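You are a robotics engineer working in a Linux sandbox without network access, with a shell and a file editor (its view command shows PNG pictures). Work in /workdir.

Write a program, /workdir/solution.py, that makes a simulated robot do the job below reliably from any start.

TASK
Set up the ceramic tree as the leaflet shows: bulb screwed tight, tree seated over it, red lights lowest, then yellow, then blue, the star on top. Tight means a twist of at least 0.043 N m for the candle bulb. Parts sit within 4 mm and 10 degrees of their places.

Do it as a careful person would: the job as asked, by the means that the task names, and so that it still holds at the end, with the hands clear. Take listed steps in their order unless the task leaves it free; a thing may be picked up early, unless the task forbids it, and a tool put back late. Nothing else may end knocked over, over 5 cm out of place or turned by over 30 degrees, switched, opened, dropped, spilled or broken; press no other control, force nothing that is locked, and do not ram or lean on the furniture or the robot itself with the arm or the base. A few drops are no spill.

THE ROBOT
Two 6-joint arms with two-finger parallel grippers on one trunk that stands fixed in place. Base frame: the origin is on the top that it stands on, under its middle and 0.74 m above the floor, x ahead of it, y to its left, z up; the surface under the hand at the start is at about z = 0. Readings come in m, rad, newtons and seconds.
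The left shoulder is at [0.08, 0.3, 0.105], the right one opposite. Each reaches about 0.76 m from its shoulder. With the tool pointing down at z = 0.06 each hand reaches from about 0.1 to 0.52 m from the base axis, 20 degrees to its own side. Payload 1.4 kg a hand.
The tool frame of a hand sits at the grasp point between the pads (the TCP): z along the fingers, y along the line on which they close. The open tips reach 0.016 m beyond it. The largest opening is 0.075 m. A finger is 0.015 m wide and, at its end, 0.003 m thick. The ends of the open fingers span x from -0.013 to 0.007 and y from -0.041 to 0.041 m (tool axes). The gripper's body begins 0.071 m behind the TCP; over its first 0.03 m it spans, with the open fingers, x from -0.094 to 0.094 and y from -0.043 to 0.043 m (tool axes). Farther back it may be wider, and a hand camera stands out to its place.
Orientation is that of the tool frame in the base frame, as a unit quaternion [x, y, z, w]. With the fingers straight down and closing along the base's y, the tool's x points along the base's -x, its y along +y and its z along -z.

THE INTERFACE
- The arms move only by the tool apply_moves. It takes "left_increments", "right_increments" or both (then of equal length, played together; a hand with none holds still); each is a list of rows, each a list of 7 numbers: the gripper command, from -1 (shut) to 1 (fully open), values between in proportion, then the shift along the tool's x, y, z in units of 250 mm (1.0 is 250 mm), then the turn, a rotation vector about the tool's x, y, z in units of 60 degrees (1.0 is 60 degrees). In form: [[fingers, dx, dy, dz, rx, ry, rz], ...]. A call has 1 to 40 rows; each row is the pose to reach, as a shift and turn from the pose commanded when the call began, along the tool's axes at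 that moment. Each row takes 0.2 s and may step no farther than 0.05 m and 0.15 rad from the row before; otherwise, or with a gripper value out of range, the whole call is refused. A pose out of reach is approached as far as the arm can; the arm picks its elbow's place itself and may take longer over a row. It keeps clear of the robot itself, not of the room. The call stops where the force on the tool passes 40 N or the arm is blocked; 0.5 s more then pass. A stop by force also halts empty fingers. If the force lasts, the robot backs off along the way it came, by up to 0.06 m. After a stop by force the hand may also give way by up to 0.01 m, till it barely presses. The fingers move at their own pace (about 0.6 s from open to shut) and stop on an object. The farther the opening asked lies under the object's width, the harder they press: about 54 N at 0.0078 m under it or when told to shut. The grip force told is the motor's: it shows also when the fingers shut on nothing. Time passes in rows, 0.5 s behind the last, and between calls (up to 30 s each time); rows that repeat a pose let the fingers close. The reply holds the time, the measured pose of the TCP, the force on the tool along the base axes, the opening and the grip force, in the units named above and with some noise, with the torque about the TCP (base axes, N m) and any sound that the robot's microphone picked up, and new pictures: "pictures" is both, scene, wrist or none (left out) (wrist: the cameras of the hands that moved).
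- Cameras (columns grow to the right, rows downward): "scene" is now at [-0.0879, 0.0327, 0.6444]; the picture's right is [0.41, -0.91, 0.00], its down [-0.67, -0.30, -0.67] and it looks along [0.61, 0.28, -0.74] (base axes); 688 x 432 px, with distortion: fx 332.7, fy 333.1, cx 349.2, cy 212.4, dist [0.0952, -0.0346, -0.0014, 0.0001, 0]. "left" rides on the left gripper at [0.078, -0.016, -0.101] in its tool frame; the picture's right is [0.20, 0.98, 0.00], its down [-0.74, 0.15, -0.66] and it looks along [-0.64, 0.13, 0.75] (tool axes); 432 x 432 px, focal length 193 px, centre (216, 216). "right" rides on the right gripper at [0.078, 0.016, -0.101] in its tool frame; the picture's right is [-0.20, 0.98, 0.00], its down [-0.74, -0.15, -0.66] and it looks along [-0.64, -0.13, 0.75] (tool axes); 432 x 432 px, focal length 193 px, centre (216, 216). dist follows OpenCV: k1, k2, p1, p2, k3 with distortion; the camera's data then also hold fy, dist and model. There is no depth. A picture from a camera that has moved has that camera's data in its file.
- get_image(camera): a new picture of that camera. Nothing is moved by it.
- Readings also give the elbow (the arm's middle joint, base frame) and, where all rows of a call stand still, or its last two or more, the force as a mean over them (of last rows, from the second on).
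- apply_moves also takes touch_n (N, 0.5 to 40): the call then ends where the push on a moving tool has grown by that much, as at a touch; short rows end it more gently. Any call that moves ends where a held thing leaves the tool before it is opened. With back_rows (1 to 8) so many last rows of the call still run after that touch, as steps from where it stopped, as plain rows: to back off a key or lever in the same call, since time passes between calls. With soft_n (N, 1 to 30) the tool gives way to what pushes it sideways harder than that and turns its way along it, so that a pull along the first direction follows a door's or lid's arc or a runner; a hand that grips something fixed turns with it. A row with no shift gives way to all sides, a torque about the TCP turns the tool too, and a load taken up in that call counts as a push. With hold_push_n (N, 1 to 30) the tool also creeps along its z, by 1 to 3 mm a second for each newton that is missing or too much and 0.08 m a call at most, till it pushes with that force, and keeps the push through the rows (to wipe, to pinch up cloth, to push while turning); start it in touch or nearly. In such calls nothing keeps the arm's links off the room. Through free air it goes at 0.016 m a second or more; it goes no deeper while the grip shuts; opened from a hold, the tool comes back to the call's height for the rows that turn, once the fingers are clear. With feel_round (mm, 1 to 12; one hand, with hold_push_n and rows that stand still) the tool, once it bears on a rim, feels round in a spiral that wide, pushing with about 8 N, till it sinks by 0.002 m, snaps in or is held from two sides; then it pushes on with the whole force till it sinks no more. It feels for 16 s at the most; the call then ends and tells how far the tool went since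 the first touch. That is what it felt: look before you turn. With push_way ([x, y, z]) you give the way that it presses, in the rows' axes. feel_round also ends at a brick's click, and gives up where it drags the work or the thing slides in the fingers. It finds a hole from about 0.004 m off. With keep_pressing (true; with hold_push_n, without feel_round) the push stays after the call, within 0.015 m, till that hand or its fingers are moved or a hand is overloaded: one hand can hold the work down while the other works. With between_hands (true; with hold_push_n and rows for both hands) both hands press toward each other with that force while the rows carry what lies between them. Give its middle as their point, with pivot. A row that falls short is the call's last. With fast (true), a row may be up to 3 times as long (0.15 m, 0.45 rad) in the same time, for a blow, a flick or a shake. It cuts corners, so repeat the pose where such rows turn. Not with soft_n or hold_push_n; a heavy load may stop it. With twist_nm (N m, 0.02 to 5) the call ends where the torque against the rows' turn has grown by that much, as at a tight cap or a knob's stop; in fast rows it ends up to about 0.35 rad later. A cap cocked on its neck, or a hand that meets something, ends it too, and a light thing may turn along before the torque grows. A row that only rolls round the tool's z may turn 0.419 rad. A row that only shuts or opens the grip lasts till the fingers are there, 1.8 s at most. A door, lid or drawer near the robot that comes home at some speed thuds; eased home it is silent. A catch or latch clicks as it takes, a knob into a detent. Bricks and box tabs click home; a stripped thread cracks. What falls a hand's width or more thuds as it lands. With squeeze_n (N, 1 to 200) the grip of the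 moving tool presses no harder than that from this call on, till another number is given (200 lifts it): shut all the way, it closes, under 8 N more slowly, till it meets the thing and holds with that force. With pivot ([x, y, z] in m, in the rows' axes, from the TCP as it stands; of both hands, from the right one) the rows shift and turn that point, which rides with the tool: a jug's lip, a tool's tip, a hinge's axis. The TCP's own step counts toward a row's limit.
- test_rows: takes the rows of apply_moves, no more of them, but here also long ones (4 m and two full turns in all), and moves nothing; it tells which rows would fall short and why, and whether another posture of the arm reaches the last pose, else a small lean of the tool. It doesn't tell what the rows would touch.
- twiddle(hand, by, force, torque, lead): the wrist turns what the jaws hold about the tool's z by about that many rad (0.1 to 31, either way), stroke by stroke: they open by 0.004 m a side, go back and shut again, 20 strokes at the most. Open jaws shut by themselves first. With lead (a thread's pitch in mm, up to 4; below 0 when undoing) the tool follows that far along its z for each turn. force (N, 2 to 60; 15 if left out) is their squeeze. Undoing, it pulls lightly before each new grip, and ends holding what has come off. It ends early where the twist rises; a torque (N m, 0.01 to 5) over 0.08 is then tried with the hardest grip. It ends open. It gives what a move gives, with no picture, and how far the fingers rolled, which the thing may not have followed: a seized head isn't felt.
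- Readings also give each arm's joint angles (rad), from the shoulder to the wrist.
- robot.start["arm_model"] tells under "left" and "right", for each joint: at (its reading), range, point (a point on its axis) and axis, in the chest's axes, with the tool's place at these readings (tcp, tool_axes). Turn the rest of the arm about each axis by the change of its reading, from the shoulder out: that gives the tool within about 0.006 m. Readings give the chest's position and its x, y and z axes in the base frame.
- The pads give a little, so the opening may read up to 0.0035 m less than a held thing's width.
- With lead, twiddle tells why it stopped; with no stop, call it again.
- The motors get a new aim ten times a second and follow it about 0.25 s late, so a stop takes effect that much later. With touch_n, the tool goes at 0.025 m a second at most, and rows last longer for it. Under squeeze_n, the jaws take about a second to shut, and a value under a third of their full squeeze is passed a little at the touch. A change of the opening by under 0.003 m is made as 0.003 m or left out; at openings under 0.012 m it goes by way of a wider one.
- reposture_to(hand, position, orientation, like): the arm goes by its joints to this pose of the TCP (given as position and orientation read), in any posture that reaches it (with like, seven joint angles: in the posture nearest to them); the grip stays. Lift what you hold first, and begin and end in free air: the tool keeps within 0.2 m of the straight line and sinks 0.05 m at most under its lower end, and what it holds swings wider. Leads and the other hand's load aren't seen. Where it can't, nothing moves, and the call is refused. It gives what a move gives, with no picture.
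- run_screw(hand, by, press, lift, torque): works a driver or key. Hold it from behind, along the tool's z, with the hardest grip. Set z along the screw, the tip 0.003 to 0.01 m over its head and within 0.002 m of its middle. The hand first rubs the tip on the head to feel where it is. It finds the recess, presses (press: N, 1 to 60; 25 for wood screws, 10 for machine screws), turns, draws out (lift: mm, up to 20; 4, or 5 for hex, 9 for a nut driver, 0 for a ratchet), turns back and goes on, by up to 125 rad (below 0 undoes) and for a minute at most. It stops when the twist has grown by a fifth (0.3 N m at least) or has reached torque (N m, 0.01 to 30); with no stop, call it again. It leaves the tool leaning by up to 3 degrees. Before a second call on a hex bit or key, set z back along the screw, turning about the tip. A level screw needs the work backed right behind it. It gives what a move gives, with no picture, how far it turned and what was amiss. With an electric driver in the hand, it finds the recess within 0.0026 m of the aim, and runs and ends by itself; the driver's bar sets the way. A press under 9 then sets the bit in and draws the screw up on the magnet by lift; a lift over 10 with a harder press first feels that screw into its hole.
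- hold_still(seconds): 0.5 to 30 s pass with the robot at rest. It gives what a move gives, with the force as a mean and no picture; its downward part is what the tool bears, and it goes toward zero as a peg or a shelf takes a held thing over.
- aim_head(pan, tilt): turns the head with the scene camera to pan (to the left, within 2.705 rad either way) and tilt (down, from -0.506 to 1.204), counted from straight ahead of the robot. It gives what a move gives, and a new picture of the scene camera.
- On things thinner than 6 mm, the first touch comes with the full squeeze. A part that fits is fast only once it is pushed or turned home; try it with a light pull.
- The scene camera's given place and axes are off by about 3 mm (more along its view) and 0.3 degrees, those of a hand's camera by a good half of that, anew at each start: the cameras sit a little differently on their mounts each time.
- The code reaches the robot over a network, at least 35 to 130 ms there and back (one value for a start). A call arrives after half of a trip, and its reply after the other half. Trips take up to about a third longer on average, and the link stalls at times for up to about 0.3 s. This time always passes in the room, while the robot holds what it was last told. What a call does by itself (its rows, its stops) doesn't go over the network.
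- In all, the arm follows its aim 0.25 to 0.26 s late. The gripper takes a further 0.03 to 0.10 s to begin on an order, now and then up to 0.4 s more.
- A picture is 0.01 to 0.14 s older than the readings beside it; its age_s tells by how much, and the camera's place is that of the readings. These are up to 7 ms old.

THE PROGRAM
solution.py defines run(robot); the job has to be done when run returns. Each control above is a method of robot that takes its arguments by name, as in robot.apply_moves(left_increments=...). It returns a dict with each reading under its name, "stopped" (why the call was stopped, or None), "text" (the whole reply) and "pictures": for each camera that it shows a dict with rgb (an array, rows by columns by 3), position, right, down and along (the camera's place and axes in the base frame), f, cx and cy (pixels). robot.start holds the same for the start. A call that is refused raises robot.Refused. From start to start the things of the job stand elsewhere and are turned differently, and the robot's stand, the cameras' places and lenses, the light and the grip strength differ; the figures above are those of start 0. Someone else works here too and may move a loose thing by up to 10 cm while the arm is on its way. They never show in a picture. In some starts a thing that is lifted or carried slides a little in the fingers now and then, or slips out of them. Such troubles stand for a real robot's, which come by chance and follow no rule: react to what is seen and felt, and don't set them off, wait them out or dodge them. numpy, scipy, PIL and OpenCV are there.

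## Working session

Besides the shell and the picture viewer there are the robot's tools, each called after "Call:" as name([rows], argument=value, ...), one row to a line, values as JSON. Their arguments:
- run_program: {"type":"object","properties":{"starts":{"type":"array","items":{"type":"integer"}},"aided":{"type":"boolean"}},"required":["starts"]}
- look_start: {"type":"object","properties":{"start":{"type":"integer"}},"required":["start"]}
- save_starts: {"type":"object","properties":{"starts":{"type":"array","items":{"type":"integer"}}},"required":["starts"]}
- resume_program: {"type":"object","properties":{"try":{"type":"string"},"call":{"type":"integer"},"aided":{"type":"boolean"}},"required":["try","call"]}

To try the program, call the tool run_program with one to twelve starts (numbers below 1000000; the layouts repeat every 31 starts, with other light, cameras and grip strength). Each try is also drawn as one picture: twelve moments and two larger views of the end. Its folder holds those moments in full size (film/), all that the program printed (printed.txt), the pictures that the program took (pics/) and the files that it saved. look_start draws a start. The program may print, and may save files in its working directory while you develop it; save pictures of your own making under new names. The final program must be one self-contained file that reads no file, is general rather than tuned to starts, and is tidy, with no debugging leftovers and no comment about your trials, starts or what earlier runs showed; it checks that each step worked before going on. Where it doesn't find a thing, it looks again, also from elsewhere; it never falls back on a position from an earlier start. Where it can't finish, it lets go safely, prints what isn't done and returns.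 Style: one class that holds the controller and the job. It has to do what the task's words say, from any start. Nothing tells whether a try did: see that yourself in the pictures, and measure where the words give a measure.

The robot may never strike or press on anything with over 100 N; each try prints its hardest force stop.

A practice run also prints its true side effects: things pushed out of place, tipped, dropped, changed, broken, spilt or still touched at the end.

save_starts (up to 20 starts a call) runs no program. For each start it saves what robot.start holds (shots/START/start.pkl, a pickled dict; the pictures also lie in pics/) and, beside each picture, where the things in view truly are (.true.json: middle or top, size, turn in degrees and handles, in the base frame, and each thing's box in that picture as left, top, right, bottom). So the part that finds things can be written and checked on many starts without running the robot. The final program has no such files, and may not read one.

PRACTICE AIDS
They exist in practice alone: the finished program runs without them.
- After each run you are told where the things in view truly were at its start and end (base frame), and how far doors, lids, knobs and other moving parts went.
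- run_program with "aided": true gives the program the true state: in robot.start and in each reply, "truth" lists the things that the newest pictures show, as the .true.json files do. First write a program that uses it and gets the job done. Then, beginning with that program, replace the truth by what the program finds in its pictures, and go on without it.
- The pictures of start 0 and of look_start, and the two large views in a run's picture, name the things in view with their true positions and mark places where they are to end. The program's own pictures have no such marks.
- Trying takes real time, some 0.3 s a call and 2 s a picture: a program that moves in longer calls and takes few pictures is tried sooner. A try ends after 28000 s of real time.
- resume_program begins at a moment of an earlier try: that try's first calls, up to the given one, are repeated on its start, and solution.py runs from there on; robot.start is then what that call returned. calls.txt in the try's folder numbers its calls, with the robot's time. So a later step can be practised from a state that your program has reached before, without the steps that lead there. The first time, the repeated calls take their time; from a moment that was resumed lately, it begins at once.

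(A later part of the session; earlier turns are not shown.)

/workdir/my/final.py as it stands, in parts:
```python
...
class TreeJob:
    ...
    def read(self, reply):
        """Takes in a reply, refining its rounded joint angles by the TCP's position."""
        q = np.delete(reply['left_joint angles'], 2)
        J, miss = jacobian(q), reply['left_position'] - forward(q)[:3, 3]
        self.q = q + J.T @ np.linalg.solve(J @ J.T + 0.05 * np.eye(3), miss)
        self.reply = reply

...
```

Call:
run_program(starts=[300,301,302,303,304,305,306,307,308,309,310,311])

```text
start 300: the program ran to its end; ended at 1418 s after 759 calls; force stops 0; side effects: none; picture: runs/040_start300/film.png
truly, at the start (base frame, m): tree foot middle [0.577, 0.03, 0.027], turned 172.0 degrees; glazed tree middle [0.77, -0.037, 0.094], turned -173.0 degrees; peg light middle [0.412, 0.169, 0.022], turned -162.0 degrees; peg light middle [0.387, 0.119, 0.022], turned -162.0 degrees; peg light middle [0.362, 0.068, 0.022], turned -162.0 degrees; peg light middle [0.299, 0.132, 0.022], turned -162.0 degrees; peg light middle [0.438, 0.094, 0.022], turned -162.0 degrees; peg light middle [0.374, 0.157, 0.022], turned -162.0 degrees; peg light middle [0.349, 0.106, 0.022], turned -162.0 degrees; peg light middle [0.324, 0.056, 0.022], turned -162.0 degrees; peg light middle [0.425, 0.132, 0.022], turned -162.0 degrees; peg light middle [0.4, 0.081, 0.022], turned -162.0 degrees; peg light middle [0.336, 0.144, 0.022], turned -162.0 degrees; peg light middle [0.311, 0.094, 0.022], turned -162.0 degrees; tree star middle [0.28, 0.046, 0.035], turned -162.0 degrees; candle bulb middle [0.259, 0.108, 0.029], turned -162.0 degrees
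truly, at the end (base frame, m): tree foot middle [0.513, 0.199, 0.027], turned -79.0 degrees; glazed tree middle [0.513, 0.199, 0.122], turned -77.0 degrees; peg light middle [0.473, 0.135, 0.056], turned -80.0 degrees; peg light middle [0.553, 0.262, 0.056], turned 45.0 degrees; peg light middle [0.449, 0.239, 0.056], turned -133.0 degrees; peg light middle [0.526, 0.14, 0.101], turned -43.0 degrees; peg light middle [0.454, 0.185, 0.101], turned -124.0 degrees; peg light middle [0.5, 0.257, 0.102], turned -82.0 degrees; peg light middle [0.475, 0.223, 0.144], turned -81.0 degrees; peg light middle [0.551, 0.175, 0.144], turned -67.0 degrees; peg light middle [0.536, 0.237, 0.144], turned -165.0 degrees; peg light middle [0.489, 0.161, 0.144], turned -65.0 degrees; tree star middle [0.513, 0.199, 0.234], turned -167.0 degrees; tree leaflet middle [0.587, -0.285, 0.133], turned 172.0 degrees; peg light board middle [0.342, 0.106, 0.008], turned -162.0 degrees
The tree is set up.

calls 759 pics 230 cpu 74

start 301: the program ran to its end; ended at 1434 s after 760 calls; force stops 0; side effects: none; picture: runs/040_start301/film.png
truly, at the start (base frame, m): tree foot middle [0.574, 0.051, 0.027], turned -155.0 degrees; glazed tree middle [0.779, -0.056, 0.094], turned -178.0 degrees; peg light middle [0.412, 0.045, 0.022], turned 164.0 degrees; peg light middle [0.363, 0.018, 0.022], turned 164.0 degrees; peg light middle [0.313, -0.01, 0.022], turned 164.0 degrees; peg light middle [0.297, 0.078, 0.022], turned 164.0 degrees; peg light middle [0.39, -0.032, 0.022], turned 164.0 degrees; peg light middle [0.374, 0.056, 0.022], turned 164.0 degrees; peg light middle [0.325, 0.029, 0.022], turned 164.0 degrees; peg light middle [0.275, 0.001, 0.022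], turned 164.0 degrees; peg light middle [0.401, 0.007, 0.022], turned 164.0 degrees; peg light middle [0.352, -0.021, 0.022], turned 164.0 degrees; peg light middle [0.336, 0.067, 0.022], turned 164.0 degrees; peg light middle [0.286, 0.04, 0.022], turned 164.0 degrees; tree star middle [0.233, 0.019, 0.035], turned 164.0 degrees; candle bulb middle [0.251, 0.081, 0.029], turned 164.0 degrees
truly, at the end (base frame, m): tree foot middle [0.49, 0.128, 0.027], turned -162.0 degrees; glazed tree middle [0.49, 0.128, 0.122], turned -160.0 degrees; peg light middle [0.422, 0.159, 0.056], turned -173.0 degrees; peg light middle [0.459, 0.059, 0.056], turned -108.0 degrees; peg light middle [0.511, 0.071, 0.101], turned -35.0 degrees; peg light middle [0.434, 0.107, 0.101], turned -139.0 degrees; peg light middle [0.47, 0.184, 0.101], turned -141.0 degrees; peg light middle [0.509, 0.169, 0.144], turned 173.0 degrees; peg light middle [0.471, 0.087, 0.144], turned -81.0 degrees; peg light middle [0.45, 0.147, 0.144], turned -100.0 degrees; peg light middle [0.531, 0.109, 0.144], turned -73.0 degrees; tree star middle [0.49, 0.127, 0.234], turned -160.0 degrees; tree leaflet middle [0.581, -0.272, 0.133], turned -175.0 degrees; peg light board middle [0.319, 0.031, 0.008], turned 164.0 degrees
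The tree is set up.

calls 760 pics 223 cpu 74

start 302: the program ran to its end; ended at 1438 s after 781 calls; force stops 0; side effects: none; picture: runs/040_start302/film.png
truly, at the start (base frame, m): tree foot middle [0.587, 0.06, 0.027], turned -179.0 degrees; glazed tree middle [0.765, 0.054, 0.094], turned 175.0 degrees; peg light middle [0.445, 0.085, 0.022], turned 174.0 degrees; peg light middle [0.401, 0.05, 0.022], turned 174.0 degrees; peg light middle [0.357, 0.015, 0.022], turned 174.0 degrees; peg light middle [0.326, 0.099, 0.022], turned 174.0 degrees; peg light middle [0.437, 0.006, 0.022], turned 174.0 degrees; peg light middle [0.406, 0.09, 0.022], turned 174.0 degrees; peg light middle [0.361, 0.054, 0.022], turned 174.0 degrees; peg light middle [0.317, 0.019, 0.022], turned 174.0 degrees; peg light middle [0.441, 0.046, 0.022], turned 174.0 degrees; peg light middle [0.397, 0.01, 0.022], turned 174.0 degrees; peg light middle [0.366, 0.094, 0.022], turned 174.0 degrees; peg light middle [0.322, 0.059, 0.022], turned 174.0 degrees; tree star middle [0.273, 0.029, 0.035], turned 174.0 degrees; candle bulb middle [0.28, 0.094, 0.029], turned 174.0 degrees
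truly, at the end (base frame, m): tree foot middle [0.516, 0.208, 0.027], turned 39.0 degrees; glazed tree middle [0.516, 0.208, 0.122], turned 36.0 degrees; peg light middle [0.504, 0.134, 0.056], turned -26.0 degrees; peg light middle [0.441, 0.22, 0.056], turned 147.0 degrees; peg light middle [0.527, 0.283, 0.057], turned 108.0 degrees; peg light middle [0.467, 0.172, 0.101], turned 162.0 degrees; peg light middle [0.551, 0.16, 0.101], turned 63.0 degrees; peg light middle [0.48, 0.257, 0.101], turned -123.0 degrees; peg light middle [0.509, 0.164, 0.144], turned -159.0 degrees; peg light middle [0.522, 0.253, 0.145], turned 115.0 degrees; peg light middle [0.471, 0.215, 0.144], turned 119.0 degrees; peg light middle [0.56, 0.201, 0.144], turned 115.0 degrees; tree star middle [0.516, 0.209, 0.234], turned 126.0 degrees; peg light board middle [0.354, 0.056, 0.008], turned 173.0 degrees; tree leaflet middle [0.6, -0.213, 0.133], turned 176.0 degrees
The tree is set up.

calls 781 pics 228 cpu 73

start 303: the program ran to its end; ended at 1596 s after 865 calls; force stops 0; side effects: none; picture: runs/040_start303/film.png
truly, at the start (base frame, m): tree foot middle [0.572, 0.004, 0.027], turned 160.0 degrees; glazed tree middle [0.768, -0.001, 0.094], turned -161.0 degrees; peg light middle [0.417, 0.069, 0.022], turned -179.0 degrees; peg light middle [0.377, 0.028, 0.022], turned -179.0 degrees; peg light middle [0.338, -0.012, 0.022], turned -179.0 degrees; peg light middle [0.297, 0.067, 0.022], turned -179.0 degrees; peg light middle [0.418, -0.011, 0.022], turned -179.0 degrees; peg light middle [0.377, 0.068, 0.022], turned -179.0 degrees; peg light middle [0.337, 0.028, 0.022], turned -179.0 degrees; peg light middle [0.298, -0.012,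 0.022], turned -179.0 degrees; peg light middle [0.417, 0.029, 0.022], turned -179.0 degrees; peg light middle [0.378, -0.012, 0.022], turned -179.0 degrees; peg light middle [0.337, 0.068, 0.022], turned -179.0 degrees; peg light middle [0.297, 0.027, 0.022], turned -179.0 degrees; tree star middle [0.253, -0.008, 0.035], turned -179.0 degrees; candle bulb middle [0.252, 0.057, 0.029], turned -179.0 degrees
truly, at the end (base frame, m): tree foot middle [0.504, 0.158, 0.027], turned -110.0 degrees; glazed tree middle [0.504, 0.158, 0.122], turned -112.0 degrees; peg light middle [0.532, 0.089, 0.056], turned -50.0 degrees; peg light middle [0.434, 0.129, 0.056], turned -108.0 degrees; peg light middle [0.475, 0.227, 0.056], turned 162.0 degrees; peg light middle [0.481, 0.103, 0.101], turned -145.0 degrees; peg light middle [0.448, 0.18, 0.101], turned -99.0 degrees; peg light middle [0.486, 0.2, 0.144], turned 162.0 degrees; peg light middle [0.462, 0.141, 0.144], turned -124.0 degrees; peg light middle [0.521, 0.117, 0.144], turned -107.0 degrees; tree star middle [0.503, 0.158, 0.234], turned 158.0 degrees; tree leaflet middle [0.589, -0.278, 0.133], turned 159.0 degrees; peg light board middle [0.331, 0.029, 0.008], turned -179.0 degrees
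The tree is set up.

calls 865 pics 249 cpu 79

start 304: the program ran to its end; ended at 1383 s after 752 calls; force stops 0; side effects: none; picture: runs/040_start304/film.png
truly, at the start (base frame, m): tree foot middle [0.583, 0.028, 0.027], turned -174.0 degrees; glazed tree middle [0.75, -0.051, 0.094], turned 175.0 degrees; peg light middle [0.435, -0.024, 0.022], turned 155.0 degrees; peg light middle [0.382, -0.043, 0.022], turned 155.0 degrees; peg light middle [0.329, -0.062, 0.022], turned 155.0 degrees; peg light middle [0.326, 0.027, 0.022], turned 155.0 degrees; peg light middle [0.401, -0.096, 0.022], turned 155.0 degrees; peg light middle [0.399, -0.007, 0.022], turned 155.0 degrees; peg light middle [0.346, -0.026, 0.022], turned 155.0 degrees; peg light middle [0.292, -0.045, 0.022], turned 155.0 degrees; peg light middle [0.418, -0.06, 0.022], turned 155.0 degrees; peg light middle [0.365, -0.079, 0.022], turned 155.0 degrees; peg light middle [0.363, 0.01, 0.022], turned 155.0 degrees; peg light middle [0.309, -0.009, 0.022], turned 155.0 degrees; tree star middle [0.254, -0.022, 0.035], turned 155.0 degrees; candle bulb middle [0.281, 0.037, 0.029], turned 155.0 degrees
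truly, at the end (base frame, m): tree foot middle [0.485, 0.103, 0.027], turned 65.0 degrees; glazed tree middle [0.485, 0.103, 0.122], turned 63.0 degrees; peg light middle [0.462, 0.174, 0.056], turned 124.0 degrees; peg light middle [0.414, 0.079, 0.056], turned -168.0 degrees; peg light middle [0.508, 0.031, 0.056], turned 6.0 degrees; peg light middle [0.513, 0.156, 0.101], turned 111.0 degrees; peg light middle [0.432, 0.13, 0.101], turned 167.0 degrees; peg light middle [0.458, 0.049, 0.101], turned -180.0 degrees; peg light middle [0.528, 0.117, 0.144], turned 126.0 degrees; peg light middle [0.471, 0.146, 0.144], turned 136.0 degrees; peg light middle [0.442, 0.089, 0.144], turned -156.0 degrees; peg light middle [0.499, 0.06, 0.144], turned -128.0 degrees; tree star middle [0.485, 0.103, 0.234], turned 153.0 degrees; peg light board middle [0.34, -0.023, 0.008], turned 155.0 degrees; tree leaflet middle [0.683, -0.256, 0.133], turned -175.0 degrees
The tree is set up.

calls 752 pics 224 cpu 83

start 305: the simulator could not run this start; take another

start 306: the program ran to its end; ended at 1523 s after 827 calls; force stops 0; side effects: none; picture: runs/040_start306/film.png
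truly, at the start (base frame, m): tree foot middle [0.578, 0.005, 0.027], turned 159.0 degrees; glazed tree middle [0.764, 0.077, 0.094], turned 167.0 degrees; peg light middle [0.42, 0.043, 0.022], turned 180.0 degrees; peg light middle [0.38, 0.004, 0.022], turned 180.0 degrees; peg light middle [0.34, -0.036, 0.022], turned 180.0 degrees; peg light middle [0.3, 0.044, 0.022], turned 180.0 degrees; peg light middle [0.42, -0.037, 0.022], turned 180.0 degrees; peg light middle [0.38, 0.044, 0.022], turned 180.0 degrees; peg light middle [0.34, 0.004, 0.022], turned 180.0 degrees; peg light middle [0.3, -0.036, 0.022], turned 180.0 degrees; peg light middle [0.42, 0.003, 0.022], turned 180.0 degrees; peg light middle [0.38, -0.036, 0.022], turned 180.0 degrees; peg light middle [0.34, 0.044, 0.022], turned 180.0 degrees; peg light middle [0.3, 0.004, 0.022], turned 180.0 degrees; tree star middle [0.255, -0.03, 0.035], turned 180.0 degrees; candle bulb middle [0.255, 0.035, 0.029], turned 180.0 degrees
truly, at the end (base frame, m): tree foot middle [0.501, 0.143, 0.027], turned -165.0 degrees; glazed tree middle [0.501, 0.143, 0.122], turned -167.0 degrees; peg light middle [0.462, 0.079, 0.056], turned -81.0 degrees; peg light middle [0.565, 0.103, 0.056], turned 2.0 degrees; peg light middle [0.438, 0.183, 0.056], turned -152.0 degrees; peg light middle [0.541, 0.206, 0.056], turned 120.0 degrees; peg light middle [0.488, 0.201, 0.101], turned 63.0 degrees; peg light middle [0.443, 0.129, 0.101], turned 159.0 degrees; peg light middle [0.515, 0.084, 0.101], turned 1.0 degrees; peg light middle [0.478, 0.104, 0.144], turned -160.0 degrees; peg light middle [0.525, 0.181, 0.144], turned 101.0 degrees; peg light middle [0.463, 0.167, 0.144], turned 179.0 degrees;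 peg light middle [0.54, 0.119, 0.144], turned 98.0 degrees; tree star middle [0.501, 0.142, 0.234], turned -167.0 degrees; tree leaflet middle [0.607, -0.242, 0.133], turned 175.0 degrees; peg light board middle [0.333, 0.006, 0.008], turned 179.0 degrees
31 travel Setback: the tree has moved.
The tree is set up.

calls 827 pics 250 cpu 77

start 307: the program ran to its end; ended at 1345 s after 746 calls; force stops 0; side effects: none; picture: runs/040_start307/film.png
truly, at the start (base frame, m): tree foot middle [0.571, 0.007, 0.027], turned -179.0 degrees; glazed tree middle [0.762, 0.091, 0.094], turned -152.0 degrees; peg light middle [0.396, 0.049, 0.022], turned -159.0 degrees; peg light middle [0.373, -0.003, 0.022], turned -159.0 degrees; peg light middle [0.35, -0.055, 0.022], turned -159.0 degrees; peg light middle [0.284, 0.006, 0.022], turned -159.0 degrees; peg light middle [0.425, -0.026, 0.022], turned -159.0 degrees; peg light middle [0.359, 0.034, 0.022], turned -159.0 degrees; peg light middle [0.336, -0.017, 0.022], turned -159.0 degrees; peg light middle [0.313, -0.069, 0.022], turned -159.0 degrees; peg light middle [0.41, 0.011, 0.022], turned -159.0 degrees; peg light middle [0.387, -0.04, 0.022], turned -159.0 degrees; peg light middle [0.321, 0.02, 0.022], turned -159.0 degrees; peg light middle [0.298, -0.032, 0.022], turned -159.0 degrees; tree star middle [0.269, -0.081, 0.035], turned -159.0 degrees; candle bulb middle [0.246, -0.02, 0.029], turned -159.0 degrees
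truly, at the end (base frame, m): tree foot middle [0.489, 0.117, 0.027], turned 114.0 degrees; glazed tree middle [0.489, 0.117, 0.122], turned 116.0 degrees; peg light middle [0.418, 0.142, 0.056], turned -150.0 degrees; peg light middle [0.514, 0.188, 0.057], turned 163.0 degrees; peg light middle [0.465, 0.046, 0.056], turned -68.0 degrees; peg light middle [0.435, 0.091, 0.101], turned -90.0 degrees; peg light middle [0.463, 0.171, 0.101], turned 179.0 degrees; peg light middle [0.516, 0.064, 0.101], turned -68.0 degrees; peg light middle [0.447, 0.132, 0.144], turned -139.0 degrees; peg light middle [0.504, 0.16, 0.144], turned -132.0 degrees; peg light middle [0.475, 0.075, 0.144], turned -30.0 degrees; tree star middle [0.489, 0.117, 0.234], turned 117.0 degrees; tree leaflet middle [0.545, -0.279, 0.133], turned -168.0 degrees; peg light board middle [0.33, -0.018, 0.008], turned -159.0 degrees
The tree is set up.

calls 746 pics 231 cpu 70

start 308: the program ran to its end; ended at 1364 s after 766 calls; force stops 0; side effects: none; picture: runs/040_start308/film.png
truly, at the start (base frame, m): tree foot middle [0.593, 0.071, 0.027], turned 178.0 degrees; glazed tree middle [0.756, 0.096, 0.094], turned -178.0 degrees; peg light middle [0.394, 0.108, 0.022], turned -172.0 degrees; peg light middle [0.36, 0.063, 0.022], turned -172.0 degrees; peg light middle [0.327, 0.017, 0.022], turned -172.0 degrees; peg light middle [0.275, 0.091, 0.022], turned -172.0 degrees; peg light middle [0.406, 0.029, 0.022], turned -172.0 degrees; peg light middle [0.354, 0.102, 0.022], turned -172.0 degrees; peg light middle [0.321, 0.057, 0.022], turned -172.0 degrees; peg light middle [0.287, 0.012, 0.022], turned -172.0 degrees; peg light middle [0.4, 0.069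, 0.022], turned -172.0 degrees; peg light middle [0.366, 0.023, 0.022], turned -172.0 degrees; peg light middle [0.315, 0.097, 0.022], turned -172.0 degrees; peg light middle [0.281, 0.051, 0.022], turned -172.0 degrees; tree star middle [0.242, 0.01, 0.035], turned -172.0 degrees; candle bulb middle [0.232, 0.074, 0.029], turned -172.0 degrees
truly, at the end (base frame, m): tree foot middle [0.496, 0.152, 0.027], turned 47.0 degrees; glazed tree middle [0.496, 0.152, 0.122], turned 45.0 degrees; peg light middle [0.495, 0.077, 0.056], turned 11.0 degrees; peg light middle [0.496, 0.227, 0.056], turned 117.0 degrees; peg light middle [0.42, 0.152, 0.056], turned -148.0 degrees; peg light middle [0.454, 0.195, 0.101], turned 175.0 degrees; peg light middle [0.453, 0.11, 0.101], turned -123.0 degrees; peg light middle [0.496, 0.197, 0.144], turned 143.0 degrees; peg light middle [0.496, 0.107, 0.144], turned -128.0 degrees; peg light middle [0.451, 0.152, 0.144], turned 156.0 degrees; tree star middle [0.496, 0.152, 0.234], turned 135.0 degrees; tree leaflet middle [0.582, -0.249, 0.133], turned 170.0 degrees; peg light board middle [0.315, 0.059, 0.008], turned -172.0 degrees
The tree is set up.

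calls 766 pics 222 cpu 67

start 309: the program ran to its end; ended at 1516 s after 827 calls; force stops 0; side effects: none; picture: runs/040_start309/film.png
truly, at the start (base frame, m): tree foot middle [0.553, 0.001, 0.027], turned -177.0 degrees; glazed tree middle [0.739, -0.02, 0.094], turned -144.0 degrees; peg light middle [0.431, -0.004, 0.022], turned 180.0 degrees; peg light middle [0.391, -0.044, 0.022], turned 180.0 degrees; peg light middle [0.351, -0.083, 0.022], turned 180.0 degrees; peg light middle [0.311, -0.003, 0.022], turned 180.0 degrees; peg light middle [0.431, -0.084, 0.022], turned 180.0 degrees; peg light middle [0.391, -0.004, 0.022], turned 180.0 degrees; peg light middle [0.351, -0.043, 0.022], turned 180.0 degrees; peg light middle [0.311, -0.083, 0.022], turned 180.0 degrees; peg light middle [0.431, -0.044, 0.022], turned 180.0 degrees; peg light middle [0.391, -0.084, 0.022], turned 180.0 degrees; peg light middle [0.351, -0.003, 0.022], turned 180.0 degrees; peg light middle [0.311, -0.043, 0.022], turned 180.0 degrees; tree star middle [0.266, -0.078, 0.035], turned 180.0 degrees; candle bulb middle [0.266, -0.013, 0.029], turned 180.0 degrees
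truly, at the end (base frame, m): tree foot middle [0.486, 0.131, 0.027], turned 104.0 degrees; glazed tree middle [0.486, 0.131, 0.122], turned 102.0 degrees; peg light middle [0.423, 0.173, 0.056], turned 167.0 degrees; peg light middle [0.444, 0.069, 0.056], turned -86.0 degrees; peg light middle [0.527, 0.194, 0.056], turned 106.0 degrees; peg light middle [0.548, 0.09, 0.056], turned 63.0 degrees; peg light middle [0.427, 0.119, 0.101], turned -140.0 degrees; peg light middle [0.498, 0.072, 0.101], turned -112.0 degrees; peg light middle [0.474, 0.19, 0.101], turned 119.0 degrees; peg light middle [0.461, 0.094, 0.144], turned -164.0 degrees; peg light middle [0.511, 0.169, 0.144], turned 110.0 degrees; peg light middle [0.448, 0.156, 0.144], turned 110.0 degrees; peg light middle [0.524, 0.107, 0.144], turned 97.0 degrees; tree star middle [0.485, 0.132, 0.234], turned -168.0 degrees; tree leaflet middle [0.591, -0.253, 0.133], turned -175.0 degrees; peg light board middle [0.344, -0.043, 0.008], turned 179.0 degrees
194 travel Setback: the tree has moved.
The tree is set up.

calls 827 pics 249 cpu 78

start 310: the program ran to its end; ended at 1344 s after 752 calls; force stops 0; side effects: none; picture: runs/040_start310/film.png
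truly, at the start (base frame, m): tree foot middle [0.579, 0.053, 0.027], turned 175.0 degrees; glazed tree middle [0.783, 0.114, 0.094], turned 148.0 degrees; peg light middle [0.412, 0.188, 0.022], turned -159.0 degrees; peg light middle [0.389, 0.136, 0.022], turned -159.0 degrees; peg light middle [0.367, 0.084, 0.022], turned -159.0 degrees; peg light middle [0.3, 0.144, 0.022], turned -159.0 degrees; peg light middle [0.441, 0.114, 0.022], turned -159.0 degrees; peg light middle [0.375, 0.173, 0.022], turned -159.0 degrees; peg light middle [0.352, 0.122, 0.022], turned -159.0 degrees; peg light middle [0.33, 0.07, 0.022], turned -159.0 degrees; peg light middle [0.427, 0.151, 0.022], turned -159.0 degrees; peg light middle [0.404, 0.099, 0.022], turned -159.0 degrees; peg light middle [0.338, 0.159, 0.022], turned -159.0 degrees; peg light middle [0.315, 0.107, 0.022], turned -159.0 degrees; tree star middle [0.286, 0.058, 0.035], turned -159.0 degrees; candle bulb middle [0.262, 0.118, 0.029], turned -159.0 degrees
truly, at the end (base frame, m): tree foot middle [0.534, 0.208, 0.027], turned 136.0 degrees; glazed tree middle [0.534, 0.208, 0.122], turned 138.0 degrees; peg light middle [0.459, 0.203, 0.056], turned -139.0 degrees; peg light middle [0.53, 0.283, 0.056], turned 165.0 degrees; peg light middle [0.539, 0.133, 0.056], turned -58.0 degrees; peg light middle [0.489, 0.248, 0.101], turned -166.0 degrees; peg light middle [0.494, 0.163, 0.101], turned -91.0 degrees; peg light middle [0.574, 0.253, 0.101], turned -126.0 degrees; peg light middle [0.489, 0.205, 0.144], turned -119.0 degrees; peg light middle [0.532, 0.253, 0.144], turned -137.0 degrees; peg light middle [0.537, 0.163, 0.144], turned -26.0 degrees; tree star middle [0.534, 0.208, 0.234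], turned 139.0 degrees; tree leaflet middle [0.47, -0.217, 0.133], turned 169.0 degrees; peg light board middle [0.346, 0.12, 0.008], turned -159.0 degrees
The tree is set up.

calls 752 pics 233 cpu 70

start 311: the program ran to its end; ended at 1448 s after 798 calls; force stops 0; side effects: none; picture: runs/040_start311/film.png
truly, at the start (base frame, m): tree foot middle [0.558, 0.019, 0.027], turned 175.0 degrees; glazed tree middle [0.755, 0.047, 0.094], turned 169.0 degrees; peg light middle [0.43, -0.022, 0.022], turned 166.0 degrees; peg light middle [0.382, -0.052, 0.022], turned 166.0 degrees; peg light middle [0.334, -0.081, 0.022], turned 166.0 degrees; peg light middle [0.314, 0.006, 0.022], turned 166.0 degrees; peg light middle [0.412, -0.1, 0.022], turned 166.0 degrees; peg light middle [0.392, -0.013, 0.022], turned 166.0 degrees; peg light middle [0.343, -0.042, 0.022], turned 166.0 degrees; peg light middle [0.295, -0.072, 0.022], turned 166.0 degrees; peg light middle [0.421, -0.061, 0.022], turned 166.0 degrees; peg light middle [0.373, -0.09, 0.022], turned 166.0 degrees; peg light middle [0.353, -0.003, 0.022], turned 166.0 degrees; peg light middle [0.304, -0.033, 0.022], turned 166.0 degrees; tree star middle [0.252, -0.056, 0.035], turned 166.0 degrees; candle bulb middle [0.268, 0.007, 0.029], turned 166.0 degrees
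truly, at the end (base frame, m): tree foot middle [0.48, 0.087, 0.027], turned 162.0 degrees; glazed tree middle [0.48, 0.087, 0.122], turned 164.0 degrees; peg light middle [0.443, 0.153, 0.056], turned 146.0 degrees; peg light middle [0.516, 0.021, 0.056], turned -48.0 degrees; peg light middle [0.414, 0.051, 0.056], turned -124.0 degrees; peg light middle [0.422, 0.104, 0.101], turned -158.0 degrees; peg light middle [0.463, 0.029, 0.101], turned -87.0 degrees; peg light middle [0.497, 0.144, 0.101], turned -166.0 degrees; peg light middle [0.502, 0.048, 0.144], turned -123.0 degrees; peg light middle [0.458, 0.127, 0.144], turned 161.0 degrees; peg light middle [0.44, 0.066, 0.144], turned -110.0 degrees; tree star middle [0.479, 0.087, 0.234], turned 164.0 degrees; tree leaflet middle [0.59, -0.285, 0.133], turned 173.0 degrees; peg light board middle [0.337, -0.041, 0.008], turned 166.0 degrees
The tree is set up.

calls 798 pics 228 cpu 70
```

```bash
cd /workdir; python3 - <<'E'
import glob,re
for f in sorted(glob.glob('/workdir/runs/040*/trace.txt')):
    L=open(f).read().split('> screw_bulb')[1].split('> seat_tree')[0].splitlines()
    tw=[float(l.rsplit(',',1)[1].strip(' ]')) for l in L if 'move' in l and l.rstrip().endswith(']') and ',' in l and 'move 3 ' not in l]
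    z=[l.split(' at ')[1].split(']')[0].split()[-1] for l in L if 'saw bulb' in l]
    print(f.split('/')[-2],'free %.2f'%(sum(tw[4:16])/12),'last',tw[-4:],'z',z)
E
cat src/b_mesh.py src/d_vision.py
```

```text
040_start300 free 0.03 last [0.01, 0.02, 0.3, 0.35] z ['47.', '46.1', '45.2', '44.5', '43.5', '42.7', '42.', '41.1', '41.']
040_start301 free 0.03 last [-0.01, 0.02, 0.33, 0.35] z ['47.1', '46.2', '45.2', '44.4', '44.', '43.', '42.6', '41.5', '41.4']
040_start302 free 0.03 last [0.03, 0.05, 0.08, 0.29] z ['47.4', '46.6', '45.9', '45.4', '44.4', '43.', '42.2', '41.1', '41.4']
040_start303 free 0.04 last [0.02, 0.06, 0.2, 0.27] z ['47.', '46.1', '45.2', '44.4', '43.4', '42.9', '42.1', '41.1', '40.5']
040_start304 free 0.03 last [0.02, 0.04, 0.25, 0.22] z ['46.9', '46.1', '45.2', '44.5', '43.7', '43.', '42.4', '41.7', '41.3']
040_start306 free 0.04 last [0.14, 0.1, 0.11, 0.2] z ['47.1', '46.', '45.5', '44.6', '43.8', '43.', '42.2', '41.4', '41.']
040_start307 free 0.03 last [0.03, 0.05, 0.23, 0.25] z ['47.3', '46.3', '45.6', '44.7', '44.', '43.1', '42.4', '41.4', '41.1']
040_start308 free 0.04 last [0.04, 0.05, 0.3, 0.32] z ['47.', '46.', '45.3', '44.5', '43.9', '43.', '41.9', '41.2', '40.8']
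040_start309 free 0.03 last [0.02, 0.05, 0.24, 0.25] z ['47.4', '46.5', '45.8', '44.8', '44.', '43.3', '42.5', '41.5', '41.1']
040_start310 free 0.03 last [0.04, 0.02, 0.06, 0.4] z ['47.1', '46.1', '45.2', '44.3', '43.9', '42.7', '41.9', '41.1', '40.8']
040_start311 free 0.04 last [0.01, 0.04, 0.25, 0.19] z ['47.2', '46.4', '45.6', '44.9', '44.1', '43.5', '42.5', '41.5', '41.5']
# ---------------------------------------------------------------- shapes

OTHER, GREEN, WHITE, DARK, RED, YELLOW, BLUE, ORANGE, WOOD, BRASS, HOLE, GLASS = range(12)


def loft(rings, colour, creases=False):
    """Mesh through rings of points that run anticlockwise, from the bottom up."""
    rings = np.asarray(rings, float)
    n, m = rings.shape[:2]
    a = np.arange((n - 1) * m).reshape(n - 1, m)
    b = np.roll(a, -1, 1)
    lower, upper = a, a + a.size
    faces = np.vstack([np.dstack([a, b, b + m]), np.dstack([a, b + m, a + m])]).reshape(-1, 3)
    edges = np.vstack([np.dstack([a, a + m, upper, np.roll(lower, 1, 1)]),
                       np.dstack([a[1:], b[1:], lower[1:], upper[:-1]])]).reshape(-1, 4)
    points = rings.reshape(-1, 3) * MM
    corner = points[faces]
    normal = np.cross(corner[:, 1] - corner[:, 0], corner[:, 2] - corner[:, 0])
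    normal /= np.linalg.norm(normal, axis=1, keepdims=True) + 1e-30
    sharp = (normal[edges[:, 2]] * normal[edges[:, 3]]).sum(1) < 0.5
    return SimpleNamespace(points=points, faces=faces, edges=edges, crease=sharp & creases,
                           colour=np.tile(np.broadcast_to(colour, a.shape).ravel(), 2))


def lathe(profile, colour, sides=16):
    """Mesh of revolution from (radius, height) pairs."""
    a = np.arange(sides) * 2 * math.pi / sides
    grow = 2 / (1 + math.cos(math.pi / sides))
    return loft([np.c_[max(r, 0.01) * grow * np.c_[np.cos(a), np.sin(a)], np.full(sides, z)]
                 for r, z in profile], np.reshape(colour, (-1, 1)))


def box_ring(x0, x1, y0, y1, z):
    return [[x0, y0, z], [x1, y0, z], [x1, y1, z], [x0, y1, z]]


def block(x0, x1, y0, y1, z0, z1, colour, creases=False):
    x, y = (x0 + x1) / 2, (y0 + y1) / 2
    middle, side = (x, x + 0.01, y, y + 0.01), (x0, x1, y0, y1)
    return loft([box_ring(*middle, z0), box_ring(*side, z0), box_ring(*side, z1),
                 box_ring(*middle, z1)], colour, creases)


def placed(mesh, T):
    return SimpleNamespace(**{**vars(mesh), 'points': apply(T, mesh.points)})


def joined(meshes):
    first_point = np.cumsum([0] + [len(m.points) for m in meshes])
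    first_face = np.cumsum([0] + [len(m.faces) for m in meshes])
    return SimpleNamespace(
        points=np.vstack([m.points for m in meshes]),
        faces=np.vstack([m.faces + p for m, p in zip(meshes, first_point)]),
        edges=np.vstack([m.edges + [p, p, f, f]
                         for m, p, f in zip(meshes, first_point, first_face)]),
        crease=np.concatenate([m.crease for m in meshes]),
        colour=np.concatenate([m.colour for m in meshes]))


# ---------------------------------------------------------------- pictures

def step(x, width):
    return 0.5 + 0.5 * np.tanh(x / width)


def balanced(rgb):
    """A picture, brightened if it is dark, with its palest parts made a warm white."""
    pixels = rgb[rgb.max(2) < 250] + 1.0
    pale = pixels[pixels.min(1) >= np.percentile(pixels.min(1), 85)]
    gains = ((1.065, 1, 0.935) / np.median(pale / pale[:, 1:2], 0)).clip(0.7, 1.4)
    return (rgb * gains * max(1, 155 / (np.percentile(rgb[..., 1], 90) + 1))).astype(np.float32)


def make_view(picture):
    """A picture without cast or distortion, and how well each pixel suits each colour."""
    rgb, f = balanced(np.asarray(picture['rgb'])), picture['f']
    centre = np.array([picture['cx'], picture['cy']]) - 0.5
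    if picture.get('dist') is not None:
        lens = np.array([[f, 0, centre[0]], [0, picture['fy'], centre[1]], [0, 0, 1]])
        pinhole = np.array([[f, 0, centre[0]], [0, f, centre[1]], [0, 0, 1]])
        maps = cv2.initUndistortRectifyMap(lens, np.array(picture['dist'], float), None, pinhole,
                                           rgb.shape[1::-1], cv2.CV_32FC1)
        rgb = np.maximum(cv2.remap(rgb, *maps, cv2.INTER_CUBIC), 0)
    log = np.log(rgb + 8)
    reddish, bluish, light = log[..., 0] - log[..., 1], log[..., 2] - log[..., 1], log.mean(2)
    suits = np.zeros(rgb.shape[:2] + (12,), np.float32)
    suits[..., GREEN] = step(-0.02 - reddish, 0.12) * step(0.02 - bluish, 0.08)
    suits[..., WHITE] = step(log[..., 2] - 4.5, 0.5) * step(0.24 - reddish, 0.12) \
        * step(reddish + 0.18, 0.15) * step(bluish + 0.36, 0.12)
    suits[..., DARK] = step(4.4 - light, 0.5) * step(0.36 - reddish, 0.12) \
        * step(reddish + 0.1, 0.1)
    suits[..., RED] = step(reddish + 0.5 * bluish - 0.52, 0.18)
    suits[..., YELLOW] = step(-0.65 - bluish, 0.3) * step(0.47 - reddish, 0.12)
    suits[..., BLUE] = step(bluish - 0.5 * reddish - 0.25, 0.25) * step(bluish, 0.1)
    suits[..., ORANGE] = step(-0.62 - bluish, 0.25) * step(reddish - 0.4, 0.12)
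    suits[..., WOOD] = step(0.13 - reddish - 0.42 * bluish, 0.08) * step(-0.2 - bluish, 0.06) \
        * step(reddish - 0.08, 0.06)
    suits[..., BRASS] = step(-0.6 - bluish, 0.25) * step(0.6 - reddish, 0.12)
    suits[..., HOLE] = step(3.5 - log[..., 1], 0.6)
    suits[..., GLASS] = step(light - 4.3, 0.4) * step(0.2 - reddish, 0.08) \
        * step(bluish + 0.4, 0.12)
    axes = np.array([picture['right'], picture['down'], picture['along']]).T
    return SimpleNamespace(rgb=rgb, suits=suits, f=f, centre=centre,
                           told=pose(Rotation.from_matrix(axes).as_matrix(), picture['position']))


def project(view, points):
    return points[..., :2] / np.maximum(points[..., 2:], 1e-4) * view.f + view.centre


def sample(image, uv):
    uv = uv.astype(np.float32)
    return cv2.remap(image, uv[..., 0], uv[..., 1], cv2.INTER_CUBIC,
                     borderMode=cv2.BORDER_REPLICATE)


def facing(points, faces):
    a, b, c = points[faces[:, 0]], points[faces[:, 1]], points[faces[:, 2]]
    normal = np.cross(b - a, c - a)
    return normal, (normal * a).sum(1)


def render(view, mesh):
    """Depth and colour of each pixel for a mesh given in the camera's frame."""
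    height, width = view.rgb.shape[:2]
    normal, offset = facing(mesh.points, mesh.faces)
    drawn = np.flatnonzero((offset < -1e-14) & (mesh.points[mesh.faces, 2].max(1) > 0.01))
    corner = mesh.points[mesh.faces[drawn]]
    rows = project(view, corner)[..., 1]
    behind = corner[..., 2].min(1) < 1e-3
    top = np.where(behind, 0, np.ceil(rows.min(1)).clip(0, height)).astype(int)
    bottom = np.where(behind, height, np.ceil(rows.max(1)).clip(0, height)).astype(int)
    face, row = runs(top, bottom)
    y = (row - view.centre[1]) / view.f
    wall = np.cross(np.roll(corner, -1, 1), corner)[face]
    slope = np.where(np.abs(wall[..., 0]) < 1e-15, 1e-15, wall[..., 0])
    cut = -(wall[..., 1] * y[:, None] + wall[..., 2]) / slope * view.f + view.centre[0]
    left = np.ceil(np.where(slope > 0, cut, 0).max(1).clip(0, width)).astype(int)
    right = np.ceil(np.where(slope < 0, cut, width).min(1).clip(0, width)).astype(int)
    span, column = runs(left, right)
    face = drawn[face[span]]
    x = (column - view.centre[0]) / view.f
    depth = offset[face] / (normal[face, 0] * x + normal[face, 1] * y[span] + normal[face, 2])
    nearest = np.full(height * width, 16 * 10 ** 6)
    np.minimum.at(nearest, row[span] * width + column,
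                  (depth.clip(0, 9) * 1e5).astype(int) * 16 + mesh.colour[face])
    nearest = nearest.reshape(height, width)
    return (nearest // 16 * 1e-5).astype(np.float32), nearest % 16


def runs(first, last):
    """For ranges first[i]..last[i]: the index i and the value of each of their members."""
    count = np.maximum(last - first, 0)
    index = np.repeat(np.arange(len(count)), count)
    return index, np.arange(count.sum()) - (np.cumsum(count) - count - first)[index]


def outline(view, mesh, T, cover):
    """Points on the visible edges of a mesh at pose T, with the colours on both sides.

    cover holds the depth of whatever else stands in the picture.
    """
    mesh = placed(mesh, T)
    depth, colour = render(view, mesh)
    front = facing(mesh.points, mesh.faces)[1] < 0
    a, b, one, two = mesh.edges.T
    drawn = (front[one] != front[two]) | (front[one] & (mesh.crease
                                                        | (mesh.colour[one] != mesh.colour[two])))
    edge = np.flatnonzero(drawn)
    start, way = mesh.points[a[edge]], mesh.points[b[edge]] - mesh.points[a[edge]]
    middle = start + way / 2
    length = np.linalg.norm(np.cross(way, middle), axis=1) / (middle ** 2).sum(1) * view.f
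    total = np.r_[0, np.cumsum(length)]
    along = np.arange(0.5, total[-1], 1.5)
    index = np.searchsorted(total, along) - 1
    part = (along - total[index]) / length[index]
    points = start[index] + way[index] * part[:, None]
    uv = project(view, points)
    tangent = project(view, points + way[index] * 1e-3) - uv
    normal = tangent[:, ::-1] * [1, -1] / (np.linalg.norm(tangent, axis=1, keepdims=True) + 1e-12)
    size = np.array(depth.shape[::-1])

    def at(image, offset):
        column, row = np.rint(uv + offset * normal).clip(0, size - 1).astype(int).T
        return image[row, column]

    before, after = at(colour, -1.2), at(colour, 1.2)
    seen = ((uv > 3) & (uv < size - 4)).all(1) & (points[:, 2] > 0.02)
    seen &= np.maximum(at(depth, -1.2), at(depth, 1.2)) > points[:, 2] - 0.001
    seen &= (before != after) | mesh.crease[edge[index]]
    if cover is not None:
        seen &= at(cover, 0) > points[:, 2]
    return SimpleNamespace(points=apply(inv(T), points[seen]), uv=uv[seen], normal=normal[seen],
                           before=before[seen], after=after[seen],
                           edge=edge[index][seen], part=part[seen])


def find_edges(view, line, reach):
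    """For each outline point: the edge in the picture along its normal, and the trust in it."""
    offsets = np.arange(-2 * reach - 5, 2 * reach + 6) / 2
    uv = line.uv[:, None] + offsets[:, None] * line.normal[:, None]
    rgb = sample(view.rgb, uv)
    contrast = np.linalg.norm(rgb[:, 5:-3] - rgb[:, 3:-5], axis=2)
    size = np.array(view.rgb.shape[1::-1])
    column, row = np.moveaxis(np.rint(uv).clip(0, size - 1).astype(int), 2, 0)
    suits = view.suits[row, column, line.before[:, None]] \
        - view.suits[row, column, line.after[:, None]]
    change = np.maximum(suits[:, :-8], suits[:, 2:-6]) - np.minimum(suits[:, 8:], suits[:, 6:-2])
    plain = (line.before == line.after) | (line.before == GLASS) | (line.after == GLASS)
    change = 2 * change.clip(0.3 * plain[:, None], 0.5)
    inner, offsets = contrast[:, 1:-1], offsets[5:-5]
    peak = (inner >= contrast[:, :-2]) & (inner > contrast[:, 2:])
    trust = peak * change[:, 1:-1] * np.minimum(inner / 12, 1)
    best = np.argmax(trust * np.sqrt(inner) * np.exp(-0.5 * (offsets / reach) ** 2), 1)
    each = np.arange(len(best))
    left, middle, right = (contrast[each, best + i] for i in range(3))
    fine = (0.25 * (right - left) / np.maximum(2 * middle - left - right, 1e-6)).clip(-0.3, 0.3)
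    return line.uv + (offsets[best] + fine)[:, None] * line.normal, trust[each, best]


def edge_slopes(view, T, points, normal):
    """How far outline points move along their normals with a shift and turn of the thing."""
    seen = apply(T, points)
    pull = np.c_[normal, -(normal * seen[:, :2]).sum(1) / seen[:, 2]] * view.f / seen[:, 2:]
    pull = pull @ T[:3, :3]
    return np.c_[pull, np.cross(points, pull)]


def fit(view, mesh, expected, doubt, cover=None, start=None, reaches=(6, 3, 2)):
    """Fits a mesh to the picture's edges, from its expected pose in the camera's frame.

    Gives the pose, its covariance, the number of outline points, the share of them that was found
    and how unlikely the pose was beforehand; None if the mesh is out of sight.
    """
    prior = np.linalg.inv(doubt)
    T = expected if start is None else start
    for reach in reaches:
        line = outline(view, mesh, T, cover)
        if len(line.uv) < 12:
            return None
        found, trust = find_edges(view, line, reach)
        for scale in np.geomspace(reach, max(reach / 5, 0.5), 5):
            miss = ((found - project(view, apply(T, line.points))) * line.normal).sum(1)
            weight = trust / (1 + (miss / scale) ** 2) / max(1, len(miss) / 100) / 0.6 ** 2
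            slopes = edge_slopes(view, T, line.points, line.normal)
            information = slopes.T @ (slopes * weight[:, None]) + prior
            pull = slopes.T @ (weight * miss) - prior @ between(expected, T)
            T = T @ twist(np.linalg.solve(information, pull))
    share = np.mean(np.minimum(2 * trust, 1) * np.exp(-0.5 * (miss / 0.8) ** 2))
    change = between(expected, T)
    return SimpleNamespace(pose=T, doubt=np.linalg.inv(information), count=len(miss), share=share,
                           surprise=math.sqrt(change @ prior @ change))


def fit_error(view, T, small):
    """Covariance of what a fit at the pose T may be off beyond its edges' scatter."""
    ray = T[:3, :3].T @ T[:3, 3]
    across = unit(np.cross(ray, UP))
    error = spread(0, 0, 0, 0.2, 0.2, 0.2)
    error[:3, :3] = np.eye(3) * (ray @ ray) * (0.2 / view.f) ** 2
    error[:3, :3] += np.outer(ray, ray) * (0.02 if small else 0.006) ** 2
    error[3:, 3:] += np.outer(across, across) * small * (4 * DEG) ** 2
    return error


def slide(view, mesh, T, doubt, cover):
    """Slides the outline over the picture as far as the doubt allows: the best score and pose."""
    line = outline(view, mesh, T, cover)
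    if len(line.uv) < 12:
        return -1, T
    slopes = edge_slopes(view, T, np.tile(line.points.mean(0), (2, 1)), np.eye(2))
    scatter = slopes @ doubt @ slopes.T + np.eye(2)
    wide, high = np.minimum(1.5 * np.sqrt(np.diag(scatter)), 30).astype(int)
    shifts = 2 * np.mgrid[-wide:wide + 1, -high:high + 1].reshape(2, -1).T
    some = np.linspace(0, len(line.uv) - 1, min(len(line.uv), 200)).astype(int)
    score = -0.004 * (shifts @ np.linalg.inv(scatter) * shifts).sum(1)
    for side in (-1, 1):
        uv = np.rint(line.uv + 2 * side * line.normal)[some].astype(int) + shifts[:, None]
        column, row = np.moveaxis(uv.clip(0, np.array(view.rgb.shape[1::-1]) - 1), 2, 0)
        score += side / 2 * (view.suits[row, column, line.after[some]]
                             - view.suits[row, column, line.before[some]]).mean(1)
    shift = shifts[score.argmax()]
    return score.max(), T @ twist(doubt @ slopes.T @ np.linalg.solve(scatter, shift))


def match(view, mesh, expected, doubt, cover):
    """The best fit of a mesh within the doubt about its pose; None if it is out of sight."""
    count = int(min(2.5 * math.sqrt(doubt[5, 5]), math.pi / 4 + 0.01) / (7.5 * DEG))
    turns = [rz(i * 7.5 * DEG) for i in range(-count, count + 1)]
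    if min(doubt[3, 3], doubt[4, 4]) > (14 * DEG) ** 2:
        turns += [rot(22 * DEG * heading(i * 60 * DEG)) for i in range(6)]
    fits = [fit(view, mesh, expected, doubt, cover, reaches=(2, 2))]
    for turn in turns:
        start = slide(view, mesh, expected @ pose(turn), doubt, cover)[1]
        fits.append(fit(view, mesh, expected, doubt, cover, start))
    return max(filter(None, fits), key=lambda f: f.share - 0.002 * f.surprise ** 2, default=None)


def search(view, camera, marks, yaws, count):
    """The likeliest poses on the table of a thing with coloured marks (x, y, z, radius, colour)."""
    cell, low = 3 * MM, np.array([0.05, -0.42])
    places = low + cell * np.moveaxis(np.mgrid[:320, :300], 0, 2)
    layers = {}
    for z, radius, colour in {tuple(mark[2:]) for mark in marks}:
        seen = apply(inv(camera), np.dstack([places, np.full(places.shape[:2], z * MM)]))
        uv = project(view, seen).astype(np.float32)
        flat = cv2.remap(view.suits[..., colour].copy(), uv[..., 0], uv[..., 1], cv2.INTER_LINEAR)
        near, far = (cv2.GaussianBlur(flat, None, size * radius * MM / cell) for size in (0.5, 1.6))
        layers[z, radius, colour] = near - far
    scores = np.zeros((len(yaws),) + places.shape[:2], np.float32)
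    for score, yaw in zip(scores, yaws):
        for mark in marks:
            shift = np.rint(rz(yaw)[:2, :2] @ mark[:2] * MM / cell).astype(int)
            score += np.roll(layers[tuple(mark[2:])], -shift, (0, 1))
    found = []
    for _ in range(count):
        k, i, j = np.unravel_index(scores.argmax(), scores.shape)
        found.append(pose(rz(yaws[k]), (*places[i, j], 0)))
        scores[max(k - 3, 0):k + 4, max(i - 8, 0):i + 9, max(j - 8, 0):j + 9] = -1
    return found
```

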